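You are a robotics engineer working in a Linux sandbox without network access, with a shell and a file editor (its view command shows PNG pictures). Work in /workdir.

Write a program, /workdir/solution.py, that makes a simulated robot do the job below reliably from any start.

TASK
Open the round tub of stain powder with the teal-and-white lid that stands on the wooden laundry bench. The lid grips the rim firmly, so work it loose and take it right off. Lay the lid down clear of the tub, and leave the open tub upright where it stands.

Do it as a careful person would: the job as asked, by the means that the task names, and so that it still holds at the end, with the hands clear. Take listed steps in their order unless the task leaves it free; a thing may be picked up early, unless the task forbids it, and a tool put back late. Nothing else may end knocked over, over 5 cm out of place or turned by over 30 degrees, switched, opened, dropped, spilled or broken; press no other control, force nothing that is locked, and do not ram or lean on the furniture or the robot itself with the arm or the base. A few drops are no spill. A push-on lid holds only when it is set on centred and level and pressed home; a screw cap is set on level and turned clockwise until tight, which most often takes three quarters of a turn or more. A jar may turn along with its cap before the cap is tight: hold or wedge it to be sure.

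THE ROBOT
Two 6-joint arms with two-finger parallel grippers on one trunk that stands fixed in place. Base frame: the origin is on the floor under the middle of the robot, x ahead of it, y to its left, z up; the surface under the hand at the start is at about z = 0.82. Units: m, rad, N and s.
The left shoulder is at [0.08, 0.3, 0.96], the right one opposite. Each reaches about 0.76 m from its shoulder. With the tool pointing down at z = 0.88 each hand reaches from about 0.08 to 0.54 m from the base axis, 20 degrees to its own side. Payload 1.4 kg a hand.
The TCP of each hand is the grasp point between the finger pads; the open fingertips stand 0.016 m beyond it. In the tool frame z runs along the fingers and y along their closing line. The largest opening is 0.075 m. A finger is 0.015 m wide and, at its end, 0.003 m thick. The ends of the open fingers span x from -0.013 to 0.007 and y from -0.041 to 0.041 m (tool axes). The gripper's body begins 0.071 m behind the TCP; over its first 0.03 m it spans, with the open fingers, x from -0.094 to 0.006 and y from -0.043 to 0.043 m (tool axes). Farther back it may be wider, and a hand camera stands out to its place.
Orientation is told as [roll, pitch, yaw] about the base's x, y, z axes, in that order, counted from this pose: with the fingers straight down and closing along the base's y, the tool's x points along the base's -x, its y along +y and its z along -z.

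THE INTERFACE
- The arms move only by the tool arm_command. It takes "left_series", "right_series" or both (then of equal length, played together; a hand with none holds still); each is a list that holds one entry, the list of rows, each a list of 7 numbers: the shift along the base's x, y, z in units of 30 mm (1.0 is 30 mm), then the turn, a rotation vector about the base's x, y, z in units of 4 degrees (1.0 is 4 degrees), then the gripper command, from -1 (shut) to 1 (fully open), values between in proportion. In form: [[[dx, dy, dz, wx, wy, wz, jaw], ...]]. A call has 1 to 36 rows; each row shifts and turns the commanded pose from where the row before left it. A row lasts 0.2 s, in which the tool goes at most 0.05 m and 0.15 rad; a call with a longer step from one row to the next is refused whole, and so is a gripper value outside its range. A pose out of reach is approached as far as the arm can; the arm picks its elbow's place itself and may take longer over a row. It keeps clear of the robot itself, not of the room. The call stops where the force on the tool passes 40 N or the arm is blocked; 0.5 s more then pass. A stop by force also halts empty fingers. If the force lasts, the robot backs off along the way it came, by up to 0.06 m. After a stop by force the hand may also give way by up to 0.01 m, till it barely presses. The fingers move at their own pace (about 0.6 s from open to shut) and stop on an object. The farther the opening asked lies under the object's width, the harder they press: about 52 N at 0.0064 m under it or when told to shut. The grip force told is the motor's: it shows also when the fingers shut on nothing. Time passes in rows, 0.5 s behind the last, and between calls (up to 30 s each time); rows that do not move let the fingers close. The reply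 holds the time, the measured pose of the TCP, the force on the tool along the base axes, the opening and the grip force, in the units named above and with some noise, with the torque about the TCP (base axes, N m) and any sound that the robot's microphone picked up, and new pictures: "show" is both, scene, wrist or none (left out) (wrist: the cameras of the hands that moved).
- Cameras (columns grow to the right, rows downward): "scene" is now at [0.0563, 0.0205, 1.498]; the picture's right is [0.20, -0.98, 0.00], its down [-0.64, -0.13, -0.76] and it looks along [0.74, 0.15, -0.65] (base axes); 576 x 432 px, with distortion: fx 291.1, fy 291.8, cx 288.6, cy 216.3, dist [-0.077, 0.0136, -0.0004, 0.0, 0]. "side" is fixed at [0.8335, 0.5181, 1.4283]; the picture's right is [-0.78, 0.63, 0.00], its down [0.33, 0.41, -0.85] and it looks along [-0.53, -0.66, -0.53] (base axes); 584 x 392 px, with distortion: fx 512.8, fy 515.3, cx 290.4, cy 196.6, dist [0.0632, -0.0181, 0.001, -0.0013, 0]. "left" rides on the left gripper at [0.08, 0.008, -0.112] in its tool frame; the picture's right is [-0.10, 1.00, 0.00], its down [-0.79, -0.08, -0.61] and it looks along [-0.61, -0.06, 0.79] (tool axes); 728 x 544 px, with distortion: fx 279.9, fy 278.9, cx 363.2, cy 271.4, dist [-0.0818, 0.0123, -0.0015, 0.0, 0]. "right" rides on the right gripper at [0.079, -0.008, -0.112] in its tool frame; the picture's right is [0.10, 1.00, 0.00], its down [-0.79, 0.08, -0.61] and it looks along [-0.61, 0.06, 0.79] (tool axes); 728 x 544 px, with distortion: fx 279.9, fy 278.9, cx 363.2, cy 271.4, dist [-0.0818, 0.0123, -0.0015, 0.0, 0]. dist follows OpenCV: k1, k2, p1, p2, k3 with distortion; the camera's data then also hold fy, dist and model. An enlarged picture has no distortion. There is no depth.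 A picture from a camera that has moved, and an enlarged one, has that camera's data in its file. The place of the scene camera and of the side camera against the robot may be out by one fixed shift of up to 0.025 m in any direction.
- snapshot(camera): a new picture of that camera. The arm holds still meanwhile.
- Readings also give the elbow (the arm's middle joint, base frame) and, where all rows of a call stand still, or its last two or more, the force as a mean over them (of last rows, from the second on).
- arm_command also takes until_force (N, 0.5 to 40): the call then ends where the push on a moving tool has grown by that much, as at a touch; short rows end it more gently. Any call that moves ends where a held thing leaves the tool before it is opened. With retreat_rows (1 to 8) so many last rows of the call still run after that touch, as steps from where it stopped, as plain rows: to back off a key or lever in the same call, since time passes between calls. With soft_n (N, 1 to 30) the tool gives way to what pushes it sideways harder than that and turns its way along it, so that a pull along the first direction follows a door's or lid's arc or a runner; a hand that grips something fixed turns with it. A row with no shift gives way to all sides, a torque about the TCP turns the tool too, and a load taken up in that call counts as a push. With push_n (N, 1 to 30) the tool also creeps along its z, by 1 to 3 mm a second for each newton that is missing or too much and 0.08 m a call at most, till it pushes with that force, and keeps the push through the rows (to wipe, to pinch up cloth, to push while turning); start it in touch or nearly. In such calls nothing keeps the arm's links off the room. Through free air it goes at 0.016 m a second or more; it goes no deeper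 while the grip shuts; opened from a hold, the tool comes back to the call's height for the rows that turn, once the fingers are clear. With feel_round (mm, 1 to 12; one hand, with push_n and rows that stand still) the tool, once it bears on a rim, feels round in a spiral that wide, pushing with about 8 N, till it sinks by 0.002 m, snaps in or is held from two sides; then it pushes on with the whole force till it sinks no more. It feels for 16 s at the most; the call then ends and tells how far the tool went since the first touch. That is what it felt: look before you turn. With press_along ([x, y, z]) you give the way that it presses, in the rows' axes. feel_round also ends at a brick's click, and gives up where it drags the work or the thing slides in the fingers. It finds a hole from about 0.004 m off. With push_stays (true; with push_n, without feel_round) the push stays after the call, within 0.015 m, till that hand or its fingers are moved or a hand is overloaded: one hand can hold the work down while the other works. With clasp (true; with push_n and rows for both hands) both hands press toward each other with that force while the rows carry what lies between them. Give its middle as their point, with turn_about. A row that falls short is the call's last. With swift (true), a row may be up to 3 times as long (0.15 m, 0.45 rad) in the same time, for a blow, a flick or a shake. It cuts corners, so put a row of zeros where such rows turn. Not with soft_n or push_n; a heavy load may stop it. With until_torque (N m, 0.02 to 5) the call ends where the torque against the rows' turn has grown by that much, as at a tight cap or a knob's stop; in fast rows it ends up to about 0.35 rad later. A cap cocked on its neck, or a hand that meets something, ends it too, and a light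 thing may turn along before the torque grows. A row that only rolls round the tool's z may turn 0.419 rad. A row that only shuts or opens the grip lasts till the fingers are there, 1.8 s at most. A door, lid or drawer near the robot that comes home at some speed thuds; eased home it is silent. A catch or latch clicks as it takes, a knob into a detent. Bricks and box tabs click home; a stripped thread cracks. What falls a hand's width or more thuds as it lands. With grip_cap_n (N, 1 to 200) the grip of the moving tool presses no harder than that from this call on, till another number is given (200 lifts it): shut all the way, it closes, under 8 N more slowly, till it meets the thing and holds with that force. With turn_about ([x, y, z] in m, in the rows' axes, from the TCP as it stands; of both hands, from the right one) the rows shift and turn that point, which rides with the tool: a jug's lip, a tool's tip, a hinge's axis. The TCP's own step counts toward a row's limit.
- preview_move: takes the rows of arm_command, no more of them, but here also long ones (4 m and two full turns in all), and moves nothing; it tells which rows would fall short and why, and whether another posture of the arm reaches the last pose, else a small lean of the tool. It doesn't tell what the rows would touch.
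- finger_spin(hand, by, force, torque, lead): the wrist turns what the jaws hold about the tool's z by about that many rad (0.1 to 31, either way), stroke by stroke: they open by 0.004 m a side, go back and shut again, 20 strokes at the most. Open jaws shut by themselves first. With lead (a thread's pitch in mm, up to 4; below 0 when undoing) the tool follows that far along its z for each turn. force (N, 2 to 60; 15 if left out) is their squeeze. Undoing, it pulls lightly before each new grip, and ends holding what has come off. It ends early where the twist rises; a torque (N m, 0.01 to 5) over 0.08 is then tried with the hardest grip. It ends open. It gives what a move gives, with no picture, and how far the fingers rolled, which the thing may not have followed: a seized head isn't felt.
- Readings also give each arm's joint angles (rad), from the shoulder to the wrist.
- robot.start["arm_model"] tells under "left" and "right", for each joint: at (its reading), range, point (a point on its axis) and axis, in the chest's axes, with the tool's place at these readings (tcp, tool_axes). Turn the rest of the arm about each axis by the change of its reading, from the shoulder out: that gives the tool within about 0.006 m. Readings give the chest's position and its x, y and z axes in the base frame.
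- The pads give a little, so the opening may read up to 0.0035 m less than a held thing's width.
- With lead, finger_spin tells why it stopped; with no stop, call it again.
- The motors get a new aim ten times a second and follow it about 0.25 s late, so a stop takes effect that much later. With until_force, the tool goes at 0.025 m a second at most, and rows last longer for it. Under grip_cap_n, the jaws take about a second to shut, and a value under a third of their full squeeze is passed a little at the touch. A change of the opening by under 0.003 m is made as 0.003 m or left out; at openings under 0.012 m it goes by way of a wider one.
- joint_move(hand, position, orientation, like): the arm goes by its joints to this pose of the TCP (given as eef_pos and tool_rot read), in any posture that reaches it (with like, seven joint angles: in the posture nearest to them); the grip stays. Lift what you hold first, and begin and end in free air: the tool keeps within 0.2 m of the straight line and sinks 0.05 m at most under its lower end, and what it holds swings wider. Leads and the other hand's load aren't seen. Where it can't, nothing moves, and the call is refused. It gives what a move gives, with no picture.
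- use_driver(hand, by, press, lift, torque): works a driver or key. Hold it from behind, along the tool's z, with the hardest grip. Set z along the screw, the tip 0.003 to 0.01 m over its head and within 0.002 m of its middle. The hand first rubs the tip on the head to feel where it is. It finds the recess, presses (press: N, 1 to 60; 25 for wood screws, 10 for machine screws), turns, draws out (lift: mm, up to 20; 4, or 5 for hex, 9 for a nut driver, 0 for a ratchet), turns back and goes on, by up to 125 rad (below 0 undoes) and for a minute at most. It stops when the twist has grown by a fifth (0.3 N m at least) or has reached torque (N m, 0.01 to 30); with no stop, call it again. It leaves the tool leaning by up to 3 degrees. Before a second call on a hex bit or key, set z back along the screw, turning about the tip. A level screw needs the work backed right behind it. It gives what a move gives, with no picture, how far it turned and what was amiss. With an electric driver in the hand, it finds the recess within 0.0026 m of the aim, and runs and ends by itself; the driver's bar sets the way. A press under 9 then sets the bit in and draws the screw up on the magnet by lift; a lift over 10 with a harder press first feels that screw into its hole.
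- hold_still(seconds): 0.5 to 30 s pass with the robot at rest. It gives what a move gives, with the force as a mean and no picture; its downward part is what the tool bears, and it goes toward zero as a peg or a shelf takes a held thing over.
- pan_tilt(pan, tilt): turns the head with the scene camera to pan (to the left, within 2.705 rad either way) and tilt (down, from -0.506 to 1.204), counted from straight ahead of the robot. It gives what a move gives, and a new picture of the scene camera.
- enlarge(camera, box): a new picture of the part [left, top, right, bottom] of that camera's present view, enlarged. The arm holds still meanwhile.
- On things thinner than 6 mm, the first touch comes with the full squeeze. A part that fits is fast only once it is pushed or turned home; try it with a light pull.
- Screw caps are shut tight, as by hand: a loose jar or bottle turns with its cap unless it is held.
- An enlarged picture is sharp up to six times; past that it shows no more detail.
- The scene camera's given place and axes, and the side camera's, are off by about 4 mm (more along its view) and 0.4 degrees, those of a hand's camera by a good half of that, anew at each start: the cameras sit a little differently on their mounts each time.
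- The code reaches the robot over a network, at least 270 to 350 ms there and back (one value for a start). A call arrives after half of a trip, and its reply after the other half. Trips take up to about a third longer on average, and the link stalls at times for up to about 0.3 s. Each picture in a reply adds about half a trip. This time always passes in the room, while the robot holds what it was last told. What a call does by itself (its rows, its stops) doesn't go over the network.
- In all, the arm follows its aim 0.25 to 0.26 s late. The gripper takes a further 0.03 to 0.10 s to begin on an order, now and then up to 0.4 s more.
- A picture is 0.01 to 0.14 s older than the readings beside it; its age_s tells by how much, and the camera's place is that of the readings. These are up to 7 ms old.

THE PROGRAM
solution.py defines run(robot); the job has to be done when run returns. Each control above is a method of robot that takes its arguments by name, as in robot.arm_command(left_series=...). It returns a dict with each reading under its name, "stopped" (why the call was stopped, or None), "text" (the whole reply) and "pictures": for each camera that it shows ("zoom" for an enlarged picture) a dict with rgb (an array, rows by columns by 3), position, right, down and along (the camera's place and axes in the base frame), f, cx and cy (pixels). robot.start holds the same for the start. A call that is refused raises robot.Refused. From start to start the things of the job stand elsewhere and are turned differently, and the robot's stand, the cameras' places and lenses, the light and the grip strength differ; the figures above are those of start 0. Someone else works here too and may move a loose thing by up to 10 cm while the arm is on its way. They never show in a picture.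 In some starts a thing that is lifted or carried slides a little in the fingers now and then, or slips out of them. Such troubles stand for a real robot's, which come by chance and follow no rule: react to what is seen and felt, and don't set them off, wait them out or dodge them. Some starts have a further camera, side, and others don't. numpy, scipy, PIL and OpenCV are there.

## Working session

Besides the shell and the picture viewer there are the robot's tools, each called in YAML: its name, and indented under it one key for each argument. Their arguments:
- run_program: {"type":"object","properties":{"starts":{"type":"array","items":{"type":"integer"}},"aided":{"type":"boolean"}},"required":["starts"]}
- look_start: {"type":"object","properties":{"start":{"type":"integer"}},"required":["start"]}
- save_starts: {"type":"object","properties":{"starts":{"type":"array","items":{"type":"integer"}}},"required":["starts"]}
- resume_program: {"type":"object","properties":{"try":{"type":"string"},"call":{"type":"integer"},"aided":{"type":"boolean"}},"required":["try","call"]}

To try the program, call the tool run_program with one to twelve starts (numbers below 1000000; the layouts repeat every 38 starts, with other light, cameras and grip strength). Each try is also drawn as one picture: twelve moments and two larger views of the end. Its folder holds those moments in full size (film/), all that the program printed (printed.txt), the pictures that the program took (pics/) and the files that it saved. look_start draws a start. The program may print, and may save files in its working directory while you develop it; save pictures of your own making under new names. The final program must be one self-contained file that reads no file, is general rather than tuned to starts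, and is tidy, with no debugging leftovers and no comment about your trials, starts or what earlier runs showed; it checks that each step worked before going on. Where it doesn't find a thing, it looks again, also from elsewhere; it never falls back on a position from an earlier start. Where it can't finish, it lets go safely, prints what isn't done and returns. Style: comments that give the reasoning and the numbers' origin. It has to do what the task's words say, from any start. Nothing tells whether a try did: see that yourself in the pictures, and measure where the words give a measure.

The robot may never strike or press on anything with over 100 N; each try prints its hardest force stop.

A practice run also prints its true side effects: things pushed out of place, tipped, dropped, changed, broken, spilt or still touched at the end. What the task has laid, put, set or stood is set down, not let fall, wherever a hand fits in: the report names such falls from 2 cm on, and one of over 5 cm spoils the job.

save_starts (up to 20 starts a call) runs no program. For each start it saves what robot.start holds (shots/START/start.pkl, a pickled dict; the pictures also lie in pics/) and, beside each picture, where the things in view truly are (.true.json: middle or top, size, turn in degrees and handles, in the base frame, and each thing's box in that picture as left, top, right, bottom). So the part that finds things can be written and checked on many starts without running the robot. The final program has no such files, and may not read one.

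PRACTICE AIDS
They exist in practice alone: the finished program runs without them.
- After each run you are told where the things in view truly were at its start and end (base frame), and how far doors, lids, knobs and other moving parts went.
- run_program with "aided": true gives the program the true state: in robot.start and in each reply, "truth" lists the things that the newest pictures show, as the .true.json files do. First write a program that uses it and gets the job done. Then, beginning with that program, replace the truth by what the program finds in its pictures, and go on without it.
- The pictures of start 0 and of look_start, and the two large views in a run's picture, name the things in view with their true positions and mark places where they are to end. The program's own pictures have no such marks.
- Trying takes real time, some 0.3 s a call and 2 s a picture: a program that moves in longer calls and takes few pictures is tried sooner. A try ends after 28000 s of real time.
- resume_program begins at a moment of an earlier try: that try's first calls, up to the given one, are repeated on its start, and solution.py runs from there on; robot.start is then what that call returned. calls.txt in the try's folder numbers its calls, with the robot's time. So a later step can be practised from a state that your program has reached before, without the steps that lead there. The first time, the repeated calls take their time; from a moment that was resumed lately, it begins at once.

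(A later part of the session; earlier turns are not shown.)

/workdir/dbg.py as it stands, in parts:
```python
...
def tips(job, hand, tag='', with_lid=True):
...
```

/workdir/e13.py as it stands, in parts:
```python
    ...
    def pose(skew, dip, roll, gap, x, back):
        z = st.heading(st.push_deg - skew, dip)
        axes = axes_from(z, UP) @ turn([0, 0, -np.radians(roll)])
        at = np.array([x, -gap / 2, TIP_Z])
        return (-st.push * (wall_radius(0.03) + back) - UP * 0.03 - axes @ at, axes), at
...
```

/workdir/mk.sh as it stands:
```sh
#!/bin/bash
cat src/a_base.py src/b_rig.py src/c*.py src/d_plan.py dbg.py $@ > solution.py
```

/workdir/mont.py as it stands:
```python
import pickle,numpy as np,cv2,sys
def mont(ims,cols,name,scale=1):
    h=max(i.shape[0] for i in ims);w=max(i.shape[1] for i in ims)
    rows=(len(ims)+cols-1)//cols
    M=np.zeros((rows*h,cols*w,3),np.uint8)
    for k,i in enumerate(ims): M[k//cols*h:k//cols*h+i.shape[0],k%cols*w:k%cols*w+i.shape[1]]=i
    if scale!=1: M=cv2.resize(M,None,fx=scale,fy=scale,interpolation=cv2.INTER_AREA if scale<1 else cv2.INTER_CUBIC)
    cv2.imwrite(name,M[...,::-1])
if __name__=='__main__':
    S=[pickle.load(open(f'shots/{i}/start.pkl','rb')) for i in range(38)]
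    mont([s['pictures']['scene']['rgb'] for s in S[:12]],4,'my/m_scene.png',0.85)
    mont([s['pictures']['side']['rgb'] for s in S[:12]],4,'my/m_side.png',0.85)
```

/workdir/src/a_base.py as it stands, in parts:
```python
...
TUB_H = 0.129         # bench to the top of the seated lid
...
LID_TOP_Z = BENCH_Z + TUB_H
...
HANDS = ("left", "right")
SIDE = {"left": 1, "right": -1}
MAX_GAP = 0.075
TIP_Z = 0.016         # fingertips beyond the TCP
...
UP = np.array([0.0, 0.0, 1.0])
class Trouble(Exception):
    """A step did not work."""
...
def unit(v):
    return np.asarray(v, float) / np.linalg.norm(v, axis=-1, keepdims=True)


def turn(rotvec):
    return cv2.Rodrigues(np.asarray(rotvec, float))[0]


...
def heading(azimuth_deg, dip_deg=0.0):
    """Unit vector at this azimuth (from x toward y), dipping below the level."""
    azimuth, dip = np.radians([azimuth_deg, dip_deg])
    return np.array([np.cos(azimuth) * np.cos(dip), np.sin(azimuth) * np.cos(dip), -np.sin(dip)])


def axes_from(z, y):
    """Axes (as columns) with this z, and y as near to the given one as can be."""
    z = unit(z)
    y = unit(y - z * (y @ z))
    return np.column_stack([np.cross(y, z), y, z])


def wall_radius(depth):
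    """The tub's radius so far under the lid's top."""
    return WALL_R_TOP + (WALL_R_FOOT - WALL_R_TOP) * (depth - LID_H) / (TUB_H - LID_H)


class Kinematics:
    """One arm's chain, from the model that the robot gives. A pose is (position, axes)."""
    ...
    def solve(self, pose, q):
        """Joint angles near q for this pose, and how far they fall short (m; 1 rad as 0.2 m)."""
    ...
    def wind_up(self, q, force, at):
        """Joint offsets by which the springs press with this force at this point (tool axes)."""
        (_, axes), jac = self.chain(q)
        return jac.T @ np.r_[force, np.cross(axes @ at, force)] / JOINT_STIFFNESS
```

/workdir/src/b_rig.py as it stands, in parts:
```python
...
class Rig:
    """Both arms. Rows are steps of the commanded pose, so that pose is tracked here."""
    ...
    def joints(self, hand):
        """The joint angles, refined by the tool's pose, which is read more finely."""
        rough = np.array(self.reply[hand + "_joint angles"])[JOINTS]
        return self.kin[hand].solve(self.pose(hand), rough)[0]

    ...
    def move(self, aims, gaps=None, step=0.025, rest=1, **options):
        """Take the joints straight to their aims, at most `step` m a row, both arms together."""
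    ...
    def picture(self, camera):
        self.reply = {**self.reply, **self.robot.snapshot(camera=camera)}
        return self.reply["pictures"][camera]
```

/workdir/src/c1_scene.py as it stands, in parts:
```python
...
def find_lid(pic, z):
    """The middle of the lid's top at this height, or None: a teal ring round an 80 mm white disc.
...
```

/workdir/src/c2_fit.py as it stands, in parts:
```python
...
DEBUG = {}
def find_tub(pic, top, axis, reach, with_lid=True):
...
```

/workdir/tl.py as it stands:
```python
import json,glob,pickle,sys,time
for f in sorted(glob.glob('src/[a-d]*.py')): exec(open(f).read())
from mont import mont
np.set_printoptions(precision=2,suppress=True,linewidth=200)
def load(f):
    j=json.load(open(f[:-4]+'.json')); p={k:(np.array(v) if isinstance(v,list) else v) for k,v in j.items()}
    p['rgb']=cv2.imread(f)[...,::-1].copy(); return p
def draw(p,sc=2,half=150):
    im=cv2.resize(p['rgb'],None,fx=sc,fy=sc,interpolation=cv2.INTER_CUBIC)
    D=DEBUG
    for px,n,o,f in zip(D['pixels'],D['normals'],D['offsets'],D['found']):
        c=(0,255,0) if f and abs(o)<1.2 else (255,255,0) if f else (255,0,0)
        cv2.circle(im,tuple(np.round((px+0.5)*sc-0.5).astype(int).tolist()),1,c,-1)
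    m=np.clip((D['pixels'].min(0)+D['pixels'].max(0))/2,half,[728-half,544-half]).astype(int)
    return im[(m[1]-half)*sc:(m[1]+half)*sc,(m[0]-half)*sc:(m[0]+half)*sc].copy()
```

```bash
cd /workdir && cp src/d_plan.py old_plan.py && cat > src/d_plan.py <<'EOF'


# ---- Where the hands go ------------------------------------------------------------------------
# Poses are relative to the middle of the lid's top until placed() puts them on the tub as seen.
PRY_DEPTH = 0.023     # the lower tip, under the lid's top: the shut jaws clear the lip by 8 mm
PRY_GAP = 0.001
LEAN_DEG = 6          # nose-up against the tub: the wall's 2.6 degrees of taper and a margin
PROP_DIP_DEG = 15
PROP_DEPTH = 0.028
PROP_POINT = np.array([-0.004, 0.0, TIP_Z])    # between the fingertips' upper corners
MOST_SQUEEZE = 32
VEE_POSTURE = np.array([0.1, 0.5, 1.9, -0.5, 0.7, -0.3])     # seeds for the joint angles
PRY_POSTURE = np.array([0.3, 0.9, 1.7, -1.2, 0.5, 1.6])


def inward(hand, azimuth_deg, dip_deg=0.0):
    """A heading counted from straight ahead toward this hand's other side."""
    return heading(-SIDE[hand] * azimuth_deg, dip_deg)


def placed(pose, tub):
    top, axis = tub
    tilt = turn(np.cross(UP, axis))
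    return top + tilt @ pose[0], tilt @ pose[1]


def vee_pose(hand, azimuth_deg, back, dip_deg=PROP_DIP_DEG):
    """The open fingers side by side, `back` short of touching the wall with both tips."""
    level = inward(hand, azimuth_deg)
    axes = axes_from(inward(hand, azimuth_deg, dip_deg), np.cross(UP, level))
    chord = np.sqrt(wall_radius(PROP_DEPTH) ** 2 - (MAX_GAP / 2) ** 2)
    return -level * (chord + back) - UP * PROP_DEPTH - axes @ PROP_POINT, axes


def lower_tip(hand, gap):
    """In tool axes, the end of the finger that is below in the prying attitude."""
    return np.array([0.0, SIDE[hand] * (gap / 2 + 0.0015), TIP_Z])


def pry_pose(hand, azimuth_deg, dip_deg, back, depth=PRY_DEPTH, gap=PRY_GAP):
    """One finger above the other, pointing at the tub's axis, the lower `back` from the wall."""
    axes = axes_from(inward(hand, azimuth_deg, dip_deg), -SIDE[hand] * UP)
    tip = -inward(hand, azimuth_deg) * (wall_radius(depth) + back) - UP * depth
    return tip - axes @ lower_tip(hand, gap), axes


def strain(kin, pose, seed, force=np.zeros(3), at=np.zeros(3)):
    """A cost for holding this pose and pressing from it: 0 in comfort, 10 and more at a joint's
    end. A stretched elbow counts too, as its friction then moves the hand by a centimetre."""
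    q, miss = kin.solve(pose, seed)
    cost = 4000 * miss + 8 * max(0.0, 1.1 - q[2])
    for angles in (q, q + kin.wind_up(q, force, at)):
        room = np.minimum(angles - kin.low, kin.high - angles)
        cost += 10 * (np.maximum(0.0, 1 - room / ROOM) ** 2).sum()
    return cost


ROOM = np.array([0.2, 0.2, 0.3, 0.15, 0.3, 0.15])


class Stance:
    """Which hand pries, and the headings of both, chosen by what the arms can reach.

    The prying finger holds only end-on: set askew, it slides off. The wrist's limits allow the
    nose-up attitude only at some headings; what it lacks is made up by tilting the tub. The
    prop's V takes a push from up to 47 degrees aside, but the straighter the better."""

    def __init__(self, kin, tubs):
        options = []
        for prier, prop in (HANDS, HANDS[::-1]):
            for push in range(55, 111, 5):
                force = MOST_SQUEEZE * inward(prier, push)
                pry_cost, dip = min(
                    (dip + LEAN_DEG + strain(
                        kin[prier], placed(pry_pose(prier, push, dip, 0.008), tubs[prier]),
                        PRY_POSTURE, force, lower_tip(prier, PRY_GAP)), dip)
                    for dip in range(-LEAN_DEG, 5, 2))
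                prop_cost, azimuth = min(
                    ((skew / 15) ** 2 + strain(
                        kin[prop], placed(vee_pose(prop, 180 - push - skew, 0.008), tubs[prop]),
                        VEE_POSTURE, -force, PROP_POINT), 180 - push - skew)
                    for skew in range(0, 50, 8))
                options.append((pry_cost + prop_cost, prier, prop, push, dip, azimuth))
        self.cost, self.prier, self.prop, self.push_deg, self.dip_deg, self.prop_deg = min(options)
        self.push = inward(self.prier, self.push_deg)

    def poses(self, back):
        return {self.prier: pry_pose(self.prier, self.push_deg, self.dip_deg, back),
                self.prop: vee_pose(self.prop, self.prop_deg, back)}
EOF
cat > t_plan.py <<'EOF'
import pickle,sys,time
for f in('a_base','b_rig','d_plan'): exec(open(f'src/{f}.py').read())
np.set_printoptions(precision=2,suppress=True,linewidth=200)
s=pickle.load(open('shots/0/start.pkl','rb'))
K={h:Kinematics(s,h) for h in HANDS}
from multiprocessing import Pool
def one(a):
    x,y,off=a
    top=np.array([x,y,LID_TOP_Z+0.0035*-off]); ax=turn([0,np.radians(off),0])@UP
    t=time.time(); st=Stance(K,{h:(top,ax) for h in HANDS}); t=time.time()-t
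    ps=st.poses(0)
    qa=K[st.prier].solve(placed(ps[st.prier],(top,ax)),PRY_POSTURE)[0]; qb=K[st.prop].solve(placed(ps[st.prop],(top,ax)),VEE_POSTURE)[0]
    return f'{x:.2f} {y:5.2f} {off:2d} cost{st.cost:5.1f} {st.prier:5s} push{st.push_deg:4d} dip{st.dip_deg:3d} skew{180-st.push_deg-st.prop_deg:3d} {qa[2:]} {qb[2:]} {t:.1f}s'
with Pool() as p:
    for l in p.map(one,[(x,y,o) for x in (0.38,0.45,0.52,0.58,0.63,0.69) for y in (0,0.08,0.16,0.24) for o in (-5,5)]): print(l)
EOF
nproc; OMP_NUM_THREADS=1 python3 t_plan.py
```

```text
2
0.38  0.00 -5 cost  9.3 right push  85 dip  0 skew 16 [ 2.34 -1.41  0.27  1.51] [ 2.47 -0.55  0.62 -0.45] 2.6s
0.38  0.00  5 cost 10.0 left  push  85 dip  2 skew 16 [ 2.34 -1.3   0.27  1.51] [ 2.45 -0.56  0.58 -0.36] 2.4s
0.38  0.08 -5 cost  6.1 right push  95 dip -2 skew 16 [ 2.04 -1.33  0.28  1.58] [ 2.66 -0.56  0.57 -0.46] 2.5s
0.38  0.08  5 cost  8.2 right push  95 dip  0 skew 16 [ 2.04 -1.37  0.29  1.68] [ 2.63 -0.5   0.55 -0.43] 2.8s
0.38  0.16 -5 cost  5.4 right push 105 dip -6 skew 16 [ 1.58 -1.36  0.27  1.79] [ 2.76 -0.46  0.46 -0.53] 3.0s
0.38  0.16  5 cost  8.6 right push 105 dip -2 skew 24 [ 1.59 -1.35  0.28  1.86] [ 2.83 -0.49  0.65 -0.37] 2.8s
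0.38  0.24 -5 cost 12.0 right push  90 dip -6 skew 24 [ 1.68 -1.25  0.69  1.61] [ 2.19  0.98  0.23 -1.85] 3.3s
0.38  0.24  5 cost  6.9 right push  95 dip -6 skew 16 [ 1.55 -1.33  0.62  1.82] [ 2.1   1.1   0.32 -1.88] 3.1s
0.45  0.00 -5 cost  9.1 right push  80 dip  0 skew 24 [ 2.11 -1.31  0.33  1.53] [ 2.23 -0.52  0.61 -0.44] 2.8s
0.45  0.00  5 cost  9.4 right push  80 dip  0 skew 24 [ 2.12 -1.31  0.33  1.61] [ 2.2  -0.48  0.58 -0.37] 2.7s
0.45  0.08 -5 cost  5.3 right push  90 dip -4 skew 24 [ 1.78 -1.36  0.33  1.69] [ 2.44 -0.6   0.6  -0.42] 2.2s
0.45  0.08  5 cost  7.4 right push  95 dip -2 skew 16 [ 1.67 -1.34  0.24  1.83] [ 2.34 -0.41  0.53 -0.46] 2.4s
0.45  0.16 -5 cost  4.7 right push 100 dip -6 skew 24 [ 1.3  -1.21  0.29  1.78] [ 2.57 -0.62  0.55 -0.43] 2.6s
0.45  0.16  5 cost  6.0 right push  95 dip -6 skew 32 [ 1.44 -1.36  0.41  1.92] [ 2.55 -0.51  0.63 -0.39] 2.5s
0.45  0.24 -5 cost 10.7 right push 105 dip -6 skew 40 [ 0.68 -0.81  0.32  1.73] [ 2.78 -0.83  0.75 -0.26] 2.7s
0.45  0.24  5 cost  8.3 right push  85 dip -6 skew 24 [ 1.45 -1.2   0.74  1.76] [ 1.8   1.04  0.3  -1.71] 2.5s
0.52  0.00 -5 cost  7.0 right push  80 dip -4 skew 24 [ 1.72 -1.4   0.31  1.75] [ 1.91 -0.37  0.57 -0.48] 2.3s
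0.52  0.00  5 cost  6.5 right push  80 dip -4 skew 24 [ 1.74 -1.38  0.32  1.82] [ 1.86 -0.3   0.54 -0.41] 2.3s
0.52  0.08 -5 cost  4.0 right push  90 dip -6 skew 24 [ 1.32 -1.29  0.29  1.84] [ 2.14 -0.5   0.58 -0.44] 2.2s
0.52  0.08  5 cost  5.6 right push  85 dip -6 skew 32 [ 1.49 -1.35  0.4   1.89] [ 2.13 -0.44  0.63 -0.36] 2.2s
0.52  0.16 -5 cost  7.0 right push  95 dip -6 skew 32 [ 0.91 -0.98  0.33  1.77] [ 2.33 -0.66  0.63 -0.36] 2.5s
0.52  0.16  5 cost  7.8 right push  90 dip -6 skew 40 [ 1.13 -1.13  0.45  1.88] [ 2.31 -0.52  0.7  -0.33] 2.8s
0.52  0.24 -5 cost 14.8 right push  75 dip -6 skew 32 [ 1.27 -1.04  0.86  1.6 ] [ 1.48  1.03  0.24 -1.67] 2.9s
0.52  0.24  5 cost 13.0 right push  85 dip -6 skew 24 [ 0.97 -0.94  0.67  1.78] [ 1.51  0.96  0.29 -1.5 ] 2.9s
0.58  0.00 -5 cost  4.9 left  push  80 dip -6 skew 32 [ 1.29 -1.32  0.31  1.87] [ 1.76 -0.43  0.69 -0.37] 2.4s
0.58  0.00  5 cost  5.9 right push  80 dip -6 skew 32 [ 1.33 -1.29  0.32  1.93] [ 1.69 -0.32  0.67 -0.31] 2.5s
0.58  0.08 -5 cost  6.3 right push  85 dip -6 skew 32 [ 1.01 -1.08  0.35  1.79] [ 1.9  -0.47  0.62 -0.4 ] 2.6s
0.58  0.08  5 cost  6.2 left  push  70 dip -6 skew 32 [ 1.64 -1.4   0.34  1.87] [ 1.36 -0.15  0.61 -0.33] 2.2s
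0.58  0.16 -5 cost 11.8 left  push  65 dip -2 skew 32 [ 1.7  -1.41  0.25  1.78] [ 1.03 -0.04  0.68 -0.41] 3.1s
0.58  0.16  5 cost  9.1 left  push  65 dip -4 skew 32 [ 1.73 -1.32  0.25  1.78] [ 0.96 -0.    0.63 -0.3 ] 3.2s
0.58  0.24 -5 cost 19.3 left  push  55 dip  0 skew 48 [ 1.83 -1.36  0.26  1.69] [ 0.75 -0.03  0.91 -0.28] 3.5s
0.58  0.24  5 cost 16.2 left  push  55 dip -4 skew 48 [ 1.84 -1.31  0.26  1.72] [ 0.64  0.05  0.86 -0.16] 3.1s
0.63  0.00 -5 cost  7.5 right push  80 dip -6 skew 32 [ 0.8  -1.07  0.3   1.88] [ 1.46 -0.29  0.67 -0.38] 2.4s
0.63  0.00  5 cost  7.5 right push  75 dip -6 skew 40 [ 1.12 -1.08  0.39  1.85] [ 1.45 -0.23  0.71 -0.29] 2.6s
0.63  0.08 -5 cost  6.5 left  push  70 dip -6 skew 32 [ 1.24 -1.31  0.34  1.88] [ 1.03 -0.02  0.61 -0.45] 2.6s
0.63  0.08  5 cost  7.2 left  push  70 dip -6 skew 40 [ 1.31 -1.2   0.34  1.87] [ 1.18 -0.14  0.74 -0.25] 3.1s
0.63  0.16 -5 cost 11.5 left  push  65 dip -4 skew 40 [ 1.35 -1.35  0.28  1.88] [ 0.81 -0.02  0.79 -0.33] 3.8s
0.63  0.16  5 cost 10.4 left  push  65 dip -6 skew 40 [ 1.4  -1.27  0.28  1.89] [ 0.68  0.08  0.75 -0.23] 3.8s
0.63  0.24 -5 cost 27.7 left  push  65 dip  0 skew 48 [ 1.25 -1.16  0.12  1.8 ] [ 0.24  0.16  1.07 -0.21] 4.5s
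0.63  0.24  5 cost 28.2 right push  65 dip -6 skew 48 [ 0.63 -0.66  0.99  1.69] [ 1.05  0.72  0.32 -1.05] 4.1s
0.69  0.00 -5 cost 14.7 right push  70 dip -6 skew 48 [ 0.51 -0.79  0.47  1.76] [ 1.16 -0.22  0.76 -0.32] 3.0s
0.69  0.00  5 cost 13.8 right push  70 dip -6 skew 48 [ 0.66 -0.77  0.47  1.8 ] [ 1.06 -0.05  0.74 -0.27] 4.0s
0.69  0.08 -5 cost 13.9 left  push  65 dip -6 skew 48 [ 0.88 -1.04  0.43  1.8 ] [ 0.78 -0.03  0.79 -0.31] 3.3s
0.69  0.08  5 cost 14.4 left  push  65 dip -6 skew 48 [ 0.98 -0.94  0.43  1.8 ] [ 0.6   0.14  0.76 -0.24] 4.1s
0.69  0.16 -5 cost 26.3 left  push  70 dip -2 skew 48 [ 0.43 -0.77  0.2   1.82] [ 0.3   0.13  1.01 -0.22] 4.4s
0.69  0.16  5 cost 37.1 left  push  70 dip -4 skew 48 [ 0.57 -0.76  0.2   1.85] [ 0.43  0.13  0.99 -0.12] 4.8s
0.69  0.24 -5 cost199.4 left  push  65 dip  0 skew 48 [ 0.61 -0.75  0.15  1.74] [ 0.43  0.02  1.03 -0.21] 6.3s
0.69  0.24  5 cost219.3 right push  65 dip -2 skew 48 [ 0.1  -0.25  0.96  1.65] [ 0.24  0.98  0.34 -0.92] 6.0s
```

```bash
cd /workdir && cat > dbg.py <<'EOF'


def note(job, tag, hands=()):
    r = job.rig.reply
    o = ' '.join(f"{t['name'][-3:]} {t['centre']} y{t['yaw']:.0f} t{t['tilt']}" for t in r.get('truth') or [] if t['name'] in ('lid', 'stain powder tub'))
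    if o == getattr(job, 'o', ''): o = ''
    elif o: job.o = o
    s = []
    for h in hands:
        p, R = job.rig.pose(h); cp, cR = job.rig.kin[h].pose(job.rig.aim[h])
        s.append(f"{h[0]} F{r[h+'_contact_force']} e{np.linalg.norm(p-cp)*1e3:.0f} ez{(p-cp)[2]*1e3:.0f} dq{np.abs(job.rig.aim[h]-job.rig.joints(h)).max():.2f} gap{r[h+'_finger_gap']}")
    print(f"{tag} t{r['t']:.0f}", *s, o, job.rig.heard)
EOF
cat > e14.py <<'EOF'


class Job:
    def __init__(self, robot):
        self.rig = Rig(robot)
        self.stance, self.tubs = None, {}

    def sight(self, hand, reach=0.02, with_lid=True, least=0.68):
        top, axis, share = find_tub(self.rig.picture(hand), *self.tubs[hand], reach, with_lid)
        self.share = share
        if share < least:
            raise Trouble(f"the {hand} camera does not see the tub")
        self.tubs[hand] = top, axis

    def go(self, poses, gaps=None, **options):
        self.rig.go({h: placed(pose, self.tubs[h]) for h, pose in poses.items()}, gaps, **options)

    def approach(self, top):
        rig = self.rig
        self.tubs = {h: (top, UP) for h in HANDS}
        so = {h: min((vee_pose(h, az, 0.09, dip) for az in (45, 55, 65) for dip in (15, 22, 29)),
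                     key=lambda pose: strain(rig.kin[h], placed(pose, (top, UP)), VEE_POSTURE) + 8 * -pose[1][2, 2]) for h in HANDS}
        rig.move({h: rig.solve(h, placed(so[h], (top + 0.12 * UP, UP)), VEE_POSTURE) for h in HANDS})
        self.go(so)
        for h in HANDS: self.sight(h, 0.045)
        st = self.stance = Stance(rig.kin, self.tubs)
        print(np.round(top, 3), st.prier, 'push', st.push_deg, 'dip', st.dip_deg, 'skew', 180 - st.push_deg - st.prop_deg, 'cost %.1f' % st.cost)
        seeds = {st.prier: PRY_POSTURE, st.prop: VEE_POSTURE}
        rig.move({h: rig.solve(h, placed(pose, self.tubs[h]), seeds[h]) for h, pose in st.poses(0.035).items()}, {st.prier: PRY_GAP})
        for h in HANDS: self.sight(h, 0.025)

    def seat(self, poses):
        rig = self.rig
        self.go(poses(0.008), step=0.008, within=0.002)
        for h in HANDS: self.sight(h)
        self.hold = {h: rig.solve(h, placed(pose, self.tubs[h])) for h, pose in poses(0).items()}
        rig.move({h: rig.aim[h] + self.hold[h] - rig.joints(h) for h in HANDS}, step=0.004)

    def press(self, squeeze, gap=PRY_GAP, tilt=0.0, jaws=None, **options):
        rig, st = self.rig, self.stance
        aims = {}
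        for hand, q in self.hold.items():
            tcp, axes = rig.kin[hand].pose(q)
            shift = tilt * (TUB_H - PRY_DEPTH) * st.push
            if hand == st.prier:
                at, force = lower_tip(hand, gap), squeeze * st.push + UP * min(2.3, 60 * tilt)
                shift = shift + tilt * 0.097 * UP + axes @ (lower_tip(hand, PRY_GAP) - at)
            else:
                at, force = PROP_POINT, -squeeze * (st.push + 0.15 * UP)
            q = rig.solve(hand, (tcp + shift, axes), q)
            aims[hand] = q + rig.kin[hand].wind_up(q, force, at)
        rig.move(aims, {st.prier: gap if jaws is None else jaws}, step=0.012, **options)

    def gauge(self, tag, with_lid=True):
        h = self.stance.prier
        self.sight(h, 0.015, with_lid, 0.5)
        (top, axis), (tcp, axes) = self.tubs[h], self.rig.pose(h)
        d = tcp + axes @ lower_tip(h, self.rig.gap(h)) - top
        depth, lean = -d @ axis, np.degrees(np.arcsin(axes[:, 2] @ axis))
        radial = -unit(d + depth * axis)
        print(f"   {tag} q{self.share:.2f} depth {depth*1e3:.1f} clear {(np.linalg.norm(d + depth * axis) - wall_radius(depth))*1e3:.1f} lean {lean:.1f} roll {np.degrees(np.arcsin(axes[:,0]@axis)):.1f} skew {np.degrees(np.arcsin(radial@axes[:,0])):.1f}")
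        return depth, lean

    def pry(self, squeeze):
        rig, st = self.rig, self.stance
        self.seat(st.poses)
        self.press(squeeze / 3); self.press(squeeze)
        note(self, f'N{squeeze}', (st.prier, st.prop))
        tilt = 0.0
        for _ in range(4):
            depth, lean = self.gauge('sq')
            if lean > LEAN_DEG - 1.5: break
            tilt += np.radians(LEAN_DEG - lean)
            self.press(squeeze, tilt=tilt, rest=2)
            note(self, f'tilt{np.degrees(tilt):.0f}', (st.prier,))
        for gap in np.arange(0.006, depth, 0.004):
            self.press(squeeze, gap, tilt, rest=3)
            if 'pop' in rig.heard: break
        note(self, f'gap{gap:.3f}', (st.prier,))
        self.gauge('end', False)
        self.press(squeeze, gap); self.press(squeeze / 3, gap); self.press(0, gap)
        self.go(st.poses(0.02), step=0.008)
        return 'pop' in rig.heard


def run(robot):
    job = Job(robot); rig = job.rig
    top = find_lid(robot.start["pictures"]["scene"], LID_TOP_Z)
    rig.go({h: (rig.pose(h)[0] + [0.02, 0, 0.07], rig.pose(h)[1]) for h in HANDS})
    job.approach(top)
    st = job.stance
    for N in (12, 20, 28):
        if job.pry(N): break
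        rig.move({}, {st.prier: PRY_GAP})
        for h in HANDS: job.sight(h)
EOF
./mk.sh e14.py
```

```text
(no output)
```

run_program:
  starts: [0,2,9,6]
  aided: true

```text
start 0: the program crashed; ended at 10 s after 5 calls; force stops 0; side effects: none; picture: runs/022_start0/film.png
truly, at the start (base frame, m): stain powder tub middle [0.527, 0.076, 0.883], turned -170.0 degrees; lid middle [0.527, 0.076, 0.944], turned -170.0 degrees; rack light button middle [0.691, -0.372, 0.836], slid to -0.0 (shut 0.0, open 0.002); rack down button middle [0.716, -0.37, 0.836], slid to -0.0 (shut 0.0, open 0.002); drying rack remote middle [0.732, -0.377, 0.827], turned -85.0 degrees; plastic hanger middle [0.762, 0.438, 0.823], turned -89.0 degrees; rack stop button middle [0.741, -0.368, 0.836], slid to -0.0 (shut 0.0, open 0.002); fan swing button middle [0.718, -0.453, 0.836], slid to -0.0 (shut 0.0, open 0.002); fan remote middle [0.733, -0.462, 0.827], turned -94.0 degrees; rack up button middle [0.766, -0.366, 0.836], slid to -0.0 (shut 0.0, open 0.002); fan speed button middle [0.743, -0.455, 0.836], slid to -0.0 (shut 0.0, open 0.002); sponge middle [0.674, -0.562, 0.836]
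truly, at the end (base frame, m): stain powder tub middle [0.527, 0.076, 0.883], turned -170.0 degrees; lid middle [0.527, 0.076, 0.944], turned -170.0 degrees; plastic hanger middle [0.762, 0.438, 0.823], turned -89.0 degrees; rack light button middle [0.691, -0.372, 0.836], slid to -0.0 (shut 0.0, open 0.002); hand towel middle [0.859, 0.062, 0.823], its own corners [[0.648, 0.211, 0.824], [0.658, -0.09, 0.823], [1.061, -0.08, 0.824], [1.05, 0.221, 0.824]], 100% lying open; rack down button middle [0.716, -0.37, 0.836], slid to -0.0 (shut 0.0, open 0.002); rack stop button middle [0.741, -0.368, 0.836], slid to -0.0 (shut 0.0, open 0.002); drying rack remote middle [0.732, -0.377, 0.827], turned -85.0 degrees
truly, parts that move: rack light button slides from 0 (shut) to 2 (open) mm: -0 at the start, -0 to -0 on the way, -0 at the end; rack down button slides from 0 (shut) to 2 (open) mm: -0 at the start, -0 to -0 on the way, -0 at the end; rack stop button slides from 0 (shut) to 2 (open) mm: -0 at the start, -0 to -0 on the way, -0 at the end; fan swing button slides from 0 (shut) to 2 (open) mm: -0 at the start, -0 to -0 on the way, -0 at the end; rack up button slides from 0 (shut) to 2 (open) mm: -0 at the start, -0 to -0 on the way, -0 at the end; fan speed button slides from 0 (shut) to 2 (open) mm: -0 at the start, -0 to -0 on the way, -0 at the end
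Traceback (most recent call last):
  File "solution.py", line 583, in run
    job.approach(top)
    ~~~~~~~~~~~~^^^^^
  File "solution.py", line 518, in approach
    for h in HANDS: self.sight(h, 0.045)
                    ~~~~~~~~~~^^^^^^^^^^
  File "solution.py", line 505, in sight
    raise Trouble(f"the {hand} camera does not see the tub")
<run_path>.Trouble: the right camera does not see the tub

start 2: the program ran to its end; ended at 46 s after 27 calls; force stops 0; side effects: none; picture: runs/022_start2/film.png
truly, at the start (base frame, m): stain powder tub middle [0.542, -0.013, 0.883], turned 103.0 degrees; lid middle [0.542, -0.013, 0.944], turned 103.0 degrees; rack light button middle [0.746, -0.3, 0.836], slid to -0.0 (shut 0.0, open 0.002); plastic hanger middle [0.743, 0.513, 0.823], turned -84.0 degrees; rack down button middle [0.771, -0.296, 0.836], slid to -0.0 (shut 0.0, open 0.002); fan swing button middle [0.781, -0.378, 0.836], slid to -0.0 (shut 0.0, open 0.002); drying rack remote middle [0.788, -0.301, 0.827], turned -80.0 degrees; rack stop button middle [0.796, -0.292, 0.836], slid to -0.0 (shut 0.0, open 0.002); sponge middle [0.747, -0.491, 0.836]; fan remote middle [0.797, -0.386, 0.827], turned -89.0 degrees; fan speed button middle [0.806, -0.378, 0.836], slid to -0.0 (shut 0.0, open 0.002); rack up button middle [0.82, -0.287, 0.836], slid to -0.0 (shut 0.0, open 0.002); fan remote power button middle [0.831, -0.377, 0.836], slid to -0.0 (shut 0.0, open 0.002)
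truly, at the end (base frame, m): stain powder tub middle [0.541, -0.017, 0.883], turned 105.0 degrees; lid middle [0.541, -0.017, 0.945], turned 105.0 degrees; rack light button middle [0.746, -0.3, 0.836], slid to -0.0 (shut 0.0, open 0.002); rack down button middle [0.771, -0.296, 0.836], slid to -0.0 (shut 0.0, open 0.002); rack stop button middle [0.796, -0.292, 0.836], slid to -0.0 (shut 0.0, open 0.002); drying rack remote middle [0.788, -0.301, 0.827], turned -80.0 degrees; hand towel middle [0.874, 0.148, 0.823], its own corners [[0.65, 0.277, 0.824], [0.688, -0.022, 0.823], [1.088, 0.024, 0.824], [1.05, 0.323, 0.824]], 100% lying open; rack up button middle [0.82, -0.287, 0.836], slid to -0.0 (shut 0.0, open 0.002); fan swing button middle [0.781, -0.378, 0.836], slid to -0.0 (shut 0.0, open 0.002); sock middle [0.905, -0.171, 0.825], its own corners (two of the hem, then the upper outer ends) [[0.75, -0.057, 0.829], [0.846, -0.239, 0.822], [1.093, -0.237, 0.823], [1.085, -0.157, 0.825]], the middle of its top edge [0.855, -0.155, 0.822], 100% lying open; fan speed button middle [0.806, -0.378, 0.836], slid to -0.0 (shut 0.0, open 0.002); fan remote middle [0.797, -0.386, 0.827], turned -89.0 degrees; fan remote power button middle [0.831, -0.377, 0.836], slid to -0.0 (shut 0.0, open 0.002)
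truly, parts that move: rack light button slides from 0 (shut) to 2 (open) mm: -0 at the start, -0 to -0 on the way, -0 at the end; rack down button slides from 0 (shut) to 2 (open) mm: -0 at the start, -0 to -0 on the way, -0 at the end; fan swing button slides from 0 (shut) to 2 (open) mm: -0 at the start, -0 to -0 on the way, -0 at the end; rack stop button slides from 0 (shut) to 2 (open) mm: -0 at the start, -0 to -0 on the way, -0 at the end; fan speed button slides from 0 (shut) to 2 (open) mm: -0 at the start, -0 to -0 on the way, -0 at the end; rack up button slides from 0 (shut) to 2 (open) mm: -0 at the start, -0 to -0 on the way, -0 at the end; fan remote power button slides from 0 (shut) to 2 (open) mm: -0 at the start, -0 to -0 on the way, -0 at the end
[0.548 0.002 0.949] left push 85 dip -4 skew 24 cost 5.5
N12 t30 l F[3.8, 10.7, -1.7] e32 ez-3 dq0.06 gap0.0 r F[-0.2, -9.9, 0.7] e51 ez2 dq0.11 gap0.0749 tub [0.542, -0.013, 0.883] y103 t0 lid [0.542, -0.013, 0.944] y103 t0 
   sq q0.66 depth 21.9 clear -0.4 lean 4.0 roll -0.3 skew 0.1
tilt2 t33 l F[-0.3, 11.0, -2.9] e38 ez-15 dq0.07 gap0.0 tub [0.542, -0.014, 0.883] y103 t0 lid [0.542, -0.014, 0.945] y103 t0 
   sq q0.64 depth 21.7 clear -0.7 lean 4.2 roll -0.4 skew 0.4
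tilt4 t35 l F[-0.4, 12.2, -2.8] e39 ez-18 dq0.07 gap0.0 tub [0.542, -0.015, 0.884] y104 t1 lid [0.542, -0.017, 0.945] y104 t1 
   sq q0.67 depth 22.2 clear -0.6 lean 5.1 roll -0.2 skew -0.5
gap0.006 t38 l F[2.2, 11.4, -3.4] e39 ez-19 dq0.07 gap0.006 tub [0.541, -0.017, 0.883] y104 t1 lid [0.541, -0.018, 0.946] y104 t1 heard: pop
   end q0.83 depth 22.9 clear -1.0 lean 4.8 roll -0.1 skew -0.4

start 9: the program ran to its end; ended at 48 s after 28 calls; force stops 0; side effects: none; picture: runs/022_start9/film.png
truly, at the start (base frame, m): stain powder tub middle [0.462, -0.053, 0.883], turned -31.0 degrees; lid middle [0.462, -0.053, 0.944], turned -31.0 degrees; rack light button middle [0.731, -0.392, 0.836], slid to -0.0 (shut 0.0, open 0.002); plastic hanger middle [0.781, 0.42, 0.823], turned -88.0 degrees; rack down button middle [0.756, -0.389, 0.836], slid to -0.0 (shut 0.0, open 0.002); drying rack remote middle [0.773, -0.395, 0.827], turned -84.0 degrees; rack stop button middle [0.781, -0.386, 0.836], slid to -0.0 (shut 0.0, open 0.002); fan swing button middle [0.76, -0.471, 0.836], slid to -0.0 (shut 0.0, open 0.002); rack up button middle [0.806, -0.384, 0.836], slid to -0.0 (shut 0.0, open 0.002); fan remote middle [0.776, -0.48, 0.827], turned -93.0 degrees; sponge middle [0.72, -0.582, 0.836]; fan remote power button middle [0.81, -0.474, 0.836], slid to -0.0 (shut 0.0, open 0.002)
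truly, at the end (base frame, m): stain powder tub middle [0.462, -0.059, 0.883], turned -32.0 degrees; lid middle [0.462, -0.059, 0.945], turned -28.0 degrees; rack light button middle [0.731, -0.392, 0.836], slid to -0.0 (shut 0.0, open 0.002); rack down button middle [0.756, -0.389, 0.836], slid to -0.0 (shut 0.0, open 0.002); hand towel middle [0.888, 0.047, 0.823], its own corners [[0.673, 0.19, 0.824], [0.691, -0.11, 0.823], [1.094, -0.09, 0.824], [1.075, 0.21, 0.824]], 100% lying open; rack stop button middle [0.781, -0.386, 0.836], slid to -0.0 (shut 0.0, open 0.002); drying rack remote middle [0.773, -0.395, 0.827], turned -84.0 degrees
truly, parts that move: rack light button slides from 0 (shut) to 2 (open) mm: -0 at the start, -0 to -0 on the way, -0 at the end; rack down button slides from 0 (shut) to 2 (open) mm: -0 at the start, -0 to -0 on the way, -0 at the end; rack stop button slides from 0 (shut) to 2 (open) mm: -0 at the start, -0 to -0 on the way, -0 at the end; fan swing button slides from 0 (shut) to 2 (open) mm: -0 at the start, -0 to -0 on the way, -0 at the end; rack up button slides from 0 (shut) to 2 (open) mm: -0 at the start, -0 to -0 on the way, -0 at the end; fan remote power button slides from 0 (shut) to 2 (open) mm: -0 at the start, -0 to -0 on the way, -0 at the end
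[ 0.478 -0.044  0.949] left push 90 dip -4 skew 16 cost 4.7
N12 t33 l F[4.1, 11.4, -0.5] e33 ez-5 dq0.07 gap0.0 r F[-0.9, -10.0, 1.9] e35 ez-1 dq0.09 gap0.075 tub [0.461, -0.055, 0.883] y-31 t0 lid [0.461, -0.055, 0.944] y-31 t0 
   sq q0.78 depth 25.1 clear 6.2 lean 3.1 roll 1.4 skew 5.7
tilt3 t36 l F[0.8, 12.2, -3.6] e38 ez-16 dq0.07 gap0.0 tub [0.462, -0.058, 0.884] y-31 t3 lid [0.462, -0.06, 0.946] y-31 t3 
   sq q0.82 depth 25.4 clear 6.2 lean 6.1 roll 1.2 skew 6.2
gap0.010 t40 l F[3.3, 11.7, -5.9] e38 ez-18 dq0.07 gap0.0101 tub [0.462, -0.06, 0.883] y-32 t1 lid [0.462, -0.061, 0.947] y-32 t2 heard: pop
   end q0.85 depth 24.3 clear 7.0 lean 4.7 roll 1.2 skew 6.3

start 6: the program ran to its end; ended at 52 s after 29 calls; force stops 0; side effects: none; picture: runs/022_start6/film.png
truly, at the start (base frame, m): stain powder tub middle [0.61, -0.122, 0.883], turned 72.0 degrees; lid middle [0.61, -0.122, 0.944], turned 72.0 degrees; rack light button middle [0.723, -0.436, 0.836], slid to -0.0 (shut 0.0, open 0.002); rack down button middle [0.748, -0.437, 0.836], slid to -0.0 (shut 0.0, open 0.002); drying rack remote middle [0.764, -0.445, 0.827], turned -90.0 degrees; rack stop button middle [0.773, -0.437, 0.836], slid to -0.0 (shut 0.0, open 0.002); fan swing button middle [0.743, -0.519, 0.836], slid to -0.0 (shut 0.0, open 0.002); rack up button middle [0.798, -0.437, 0.836], slid to -0.0 (shut 0.0, open 0.002); plastic hanger middle [0.861, 0.365, 0.823], turned -94.0 degrees; fan remote middle [0.757, -0.529, 0.827], turned -99.0 degrees; fan speed button middle [0.767, -0.523, 0.836], slid to -0.0 (shut 0.0, open 0.002); sponge middle [0.69, -0.625, 0.836]
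truly, at the end (base frame, m): stain powder tub middle [0.612, -0.124, 0.883], turned 72.0 degrees; lid middle [0.612, -0.124, 0.945], turned 71.0 degrees; rack light button middle [0.723, -0.436, 0.836], slid to -0.0 (shut 0.0, open 0.002); rack down button middle [0.748, -0.437, 0.836], slid to -0.0 (shut 0.0, open 0.002); rack stop button middle [0.773, -0.437, 0.836], slid to -0.0 (shut 0.0, open 0.002); drying rack remote middle [0.764, -0.445, 0.827], turned -90.0 degrees; rack up button middle [0.798, -0.437, 0.836], slid to -0.0 (shut 0.0, open 0.002); hand towel middle [0.927, -0.018, 0.823], its own corners [[0.728, 0.149, 0.824], [0.714, -0.152, 0.823], [1.116, -0.177, 0.824], [1.131, 0.124, 0.824]], 100% lying open; fan swing button middle [0.743, -0.519, 0.836], slid to -0.0 (shut 0.0, open 0.002); sock middle [0.901, -0.337, 0.825], its own corners (two of the hem, then the upper outer ends) [[0.768, -0.197, 0.829], [0.831, -0.394, 0.822], [1.075, -0.435, 0.823], [1.081, -0.355, 0.825]], the middle of its top edge [0.855, -0.313, 0.822], 100% lying open; fan speed button middle [0.767, -0.523, 0.836], slid to -0.0 (shut 0.0, open 0.002); fan remote middle [0.757, -0.529, 0.827], turned -99.0 degrees
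truly, parts that move: rack light button slides from 0 (shut) to 2 (open) mm: -0 at the start, -0 to -0 on the way, -0 at the end; rack down button slides from 0 (shut) to 2 (open) mm: -0 at the start, -0 to -0 on the way, -0 at the end; rack stop button slides from 0 (shut) to 2 (open) mm: -0 at the start, -0 to -0 on the way, -0 at the end; fan swing button slides from 0 (shut) to 2 (open) mm: -0 at the start, -0 to -0 on the way, -0 at the end; rack up button slides from 0 (shut) to 2 (open) mm: -0 at the start, -0 to -0 on the way, -0 at the end; fan speed button slides from 0 (shut) to 2 (open) mm: -0 at the start, -0 to -0 on the way, -0 at the end
[ 0.608 -0.124  0.949] right push 70 dip -6 skew 32 cost 7.1
N12 t36 r F[0.6, -11.8, -4.3] e37 ez-7 dq0.07 gap0.0 l F[-0.1, 14.3, 2.0] e79 ez9 dq0.11 gap0.075 tub [0.611, -0.123, 0.883] y72 t0 lid [0.611, -0.123, 0.944] y72 t0 
   sq q0.79 depth 26.2 clear 1.1 lean 5.7 roll 0.7 skew -0.2
gap0.018 t44 r F[2.0, -11.5, -3.8] e38 ez-9 dq0.07 gap0.0174 tub [0.612, -0.123, 0.883] y72 t0 lid [0.612, -0.123, 0.946] y72 t1 heard: pop
   end q0.90 depth 28.7 clear 1.9 lean 6.3 roll 0.9 skew 0.5
```

```bash
cd /workdir && ls runs/022_start0/pics runs/022_start2/pics; cat mv2.py; python3 mv2.py 2 1 'runs/022_start0/pics/*left.png' 'runs/022_start0/pics/*right.png'
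```

```text
runs/022_start0/pics:
000_left.json
000_left.png
000_right.json
000_right.png
000_scene.json
000_scene.png
000_side.json
000_side.png
005_left.json
005_left.png
006_right.json
006_right.png

runs/022_start2/pics:
000_left.json
000_left.png
000_right.json
000_right.png
000_scene.json
000_scene.png
000_side.json
000_side.png
005_left.json
005_left.png
006_right.json
006_right.png
009_left.json
009_left.png
010_right.json
010_right.png
015_left.json
015_left.png
016_right.json
016_right.png
021_left.json
021_left.png
024_left.json
024_left.png
026_left.json
026_left.png
029_left.json
029_left.png
import sys,cv2,glob
from mont import mont
cols=int(sys.argv[1]); sc=float(sys.argv[2]); ims=[]
for a in sys.argv[3:]:
    for f in sorted(glob.glob(a)):
        im=cv2.imread(f)[...,::-1].copy(); cv2.putText(im,f.replace('runs/','').replace('/pics','')[:-4],(5,22),0,0.8,(255,255,0),2); ims.append(im)
mont(ims,cols,'my/v.png',sc)
```

View /workdir/my/v.png

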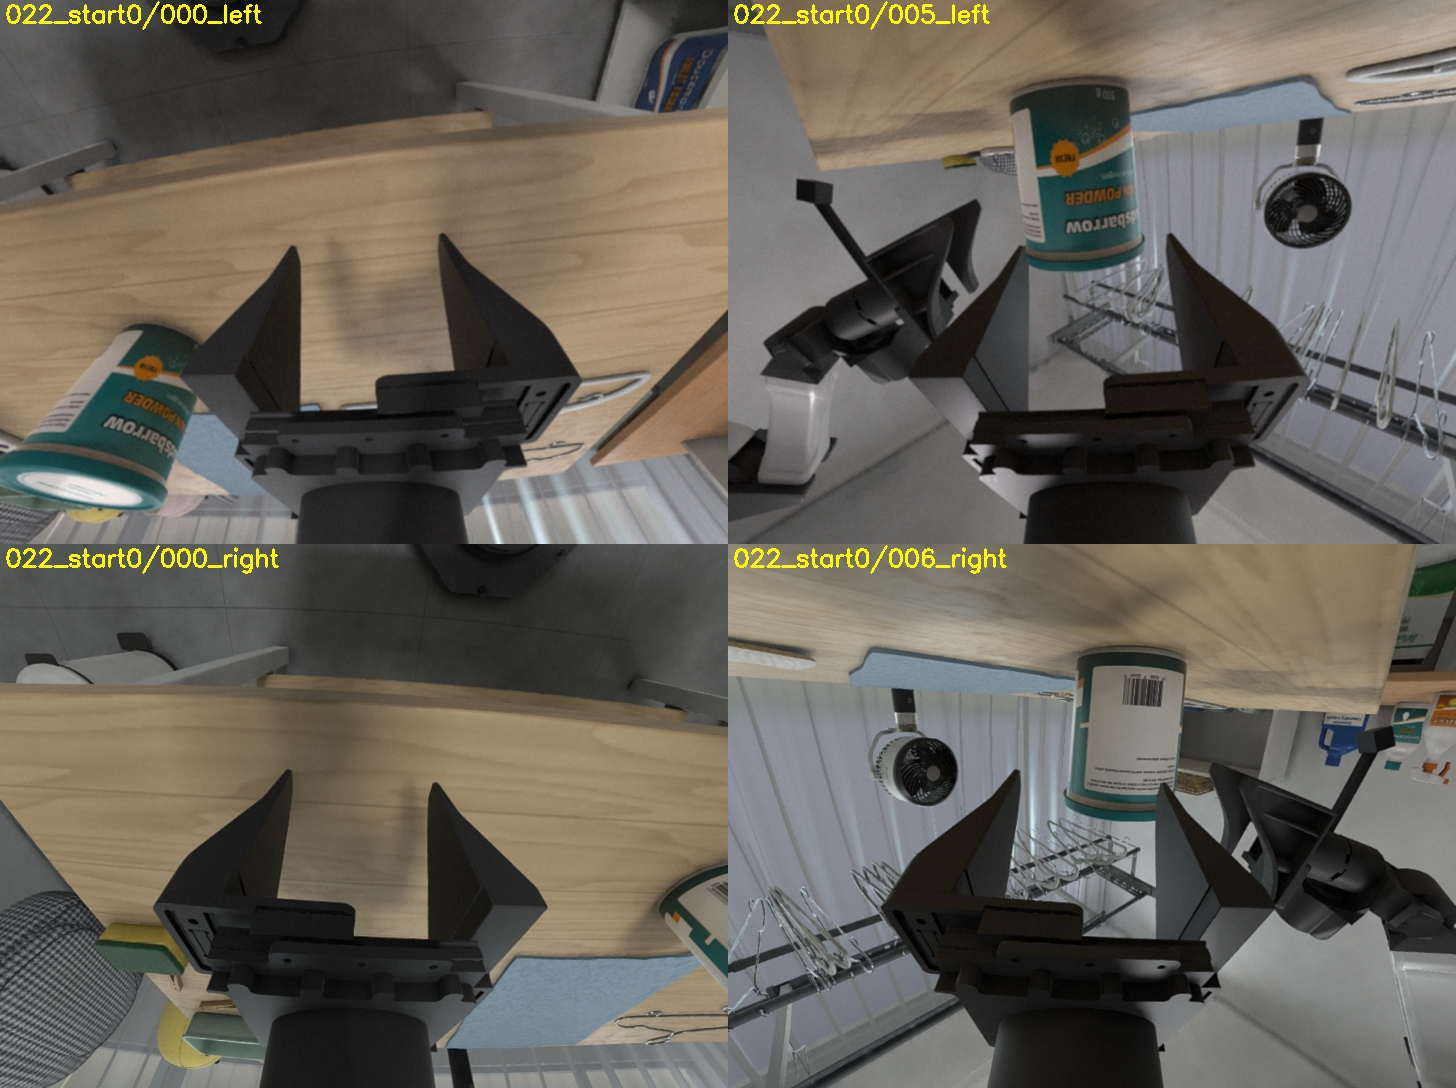

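```bash
cd /workdir && cat t_fit.py; cat > t2.py <<'EOF'
exec(open('tl.py').read())
s=pickle.load(open('shots/0/start.pkl','rb'))
top=find_lid(s['pictures']['scene'],LID_TOP_Z); print(top*1e3)
p=load('runs/022_start0/pics/006_right.png')
ims=[]
for t0,reach in ((top,0.045),(top+[-0.02,0,0.02],0.045),(top+[-0.02,0,0.02],0.02)):
    t,a,q=find_tub(p,t0,UP,reach); print(t*1e3,np.degrees(a[:2]),q,DEBUG['qs'],DEBUG['score']); ims.append(draw(p,2,120))
mont(ims,3,'my/v.png',1)
EOF
python3 t2.py
```

```text
exec(open('tl.py').read())
T={1:[0.517,0.034],2:[0.542,-0.013],3:[0.556,-0.006],4:[0.584,-0.132],5:[0.462,0.08],6:[0.61,-0.122]}
ims=[]
for s in T:
    for f in sorted(glob.glob(f'runs/013_start{s}/pics/*_[lr]*.png'))[2:]:
        p=load(f); t=np.r_[T[s],0.949]; t0=time.time()
        top,ax,q=find_tub(p,t+[0.01,0.01,0.01],UP,0.045)
        print(s,f[-13:],'%.2f'%DEBUG['score'],'fit',(top-t)*1e3,np.degrees(ax[:2]),'%.2f'%q,'%.2fs'%(time.time()-t0),DEBUG['qs'])
        ims.append(draw(p))
if __name__=='__main__': mont([ims[i] for i in (3,7,10,20,22,23)],3,'my/v.png',0.9)
[546.  70. 949.]
[516.17  87.62 973.2 ] [-3.99 -0.87] 0.6666666666666666 [0.67 0.68 0.68 0.68 0.67 0.68 0.68 0.67 0.68 0.68] 2.1265855
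[516.13  87.64 973.21] [-4.01 -0.86] 0.6756756756756757 [0.68 0.68 0.68 0.68 0.68 0.68 0.68 0.68 0.68 0.68] 2.1293144
[516.15  87.67 973.2 ] [-4.   -0.84] 0.6666666666666666 [0.68 0.68 0.68 0.68 0.68 0.68 0.68 0.68 0.68 0.68] 2.1301908
```

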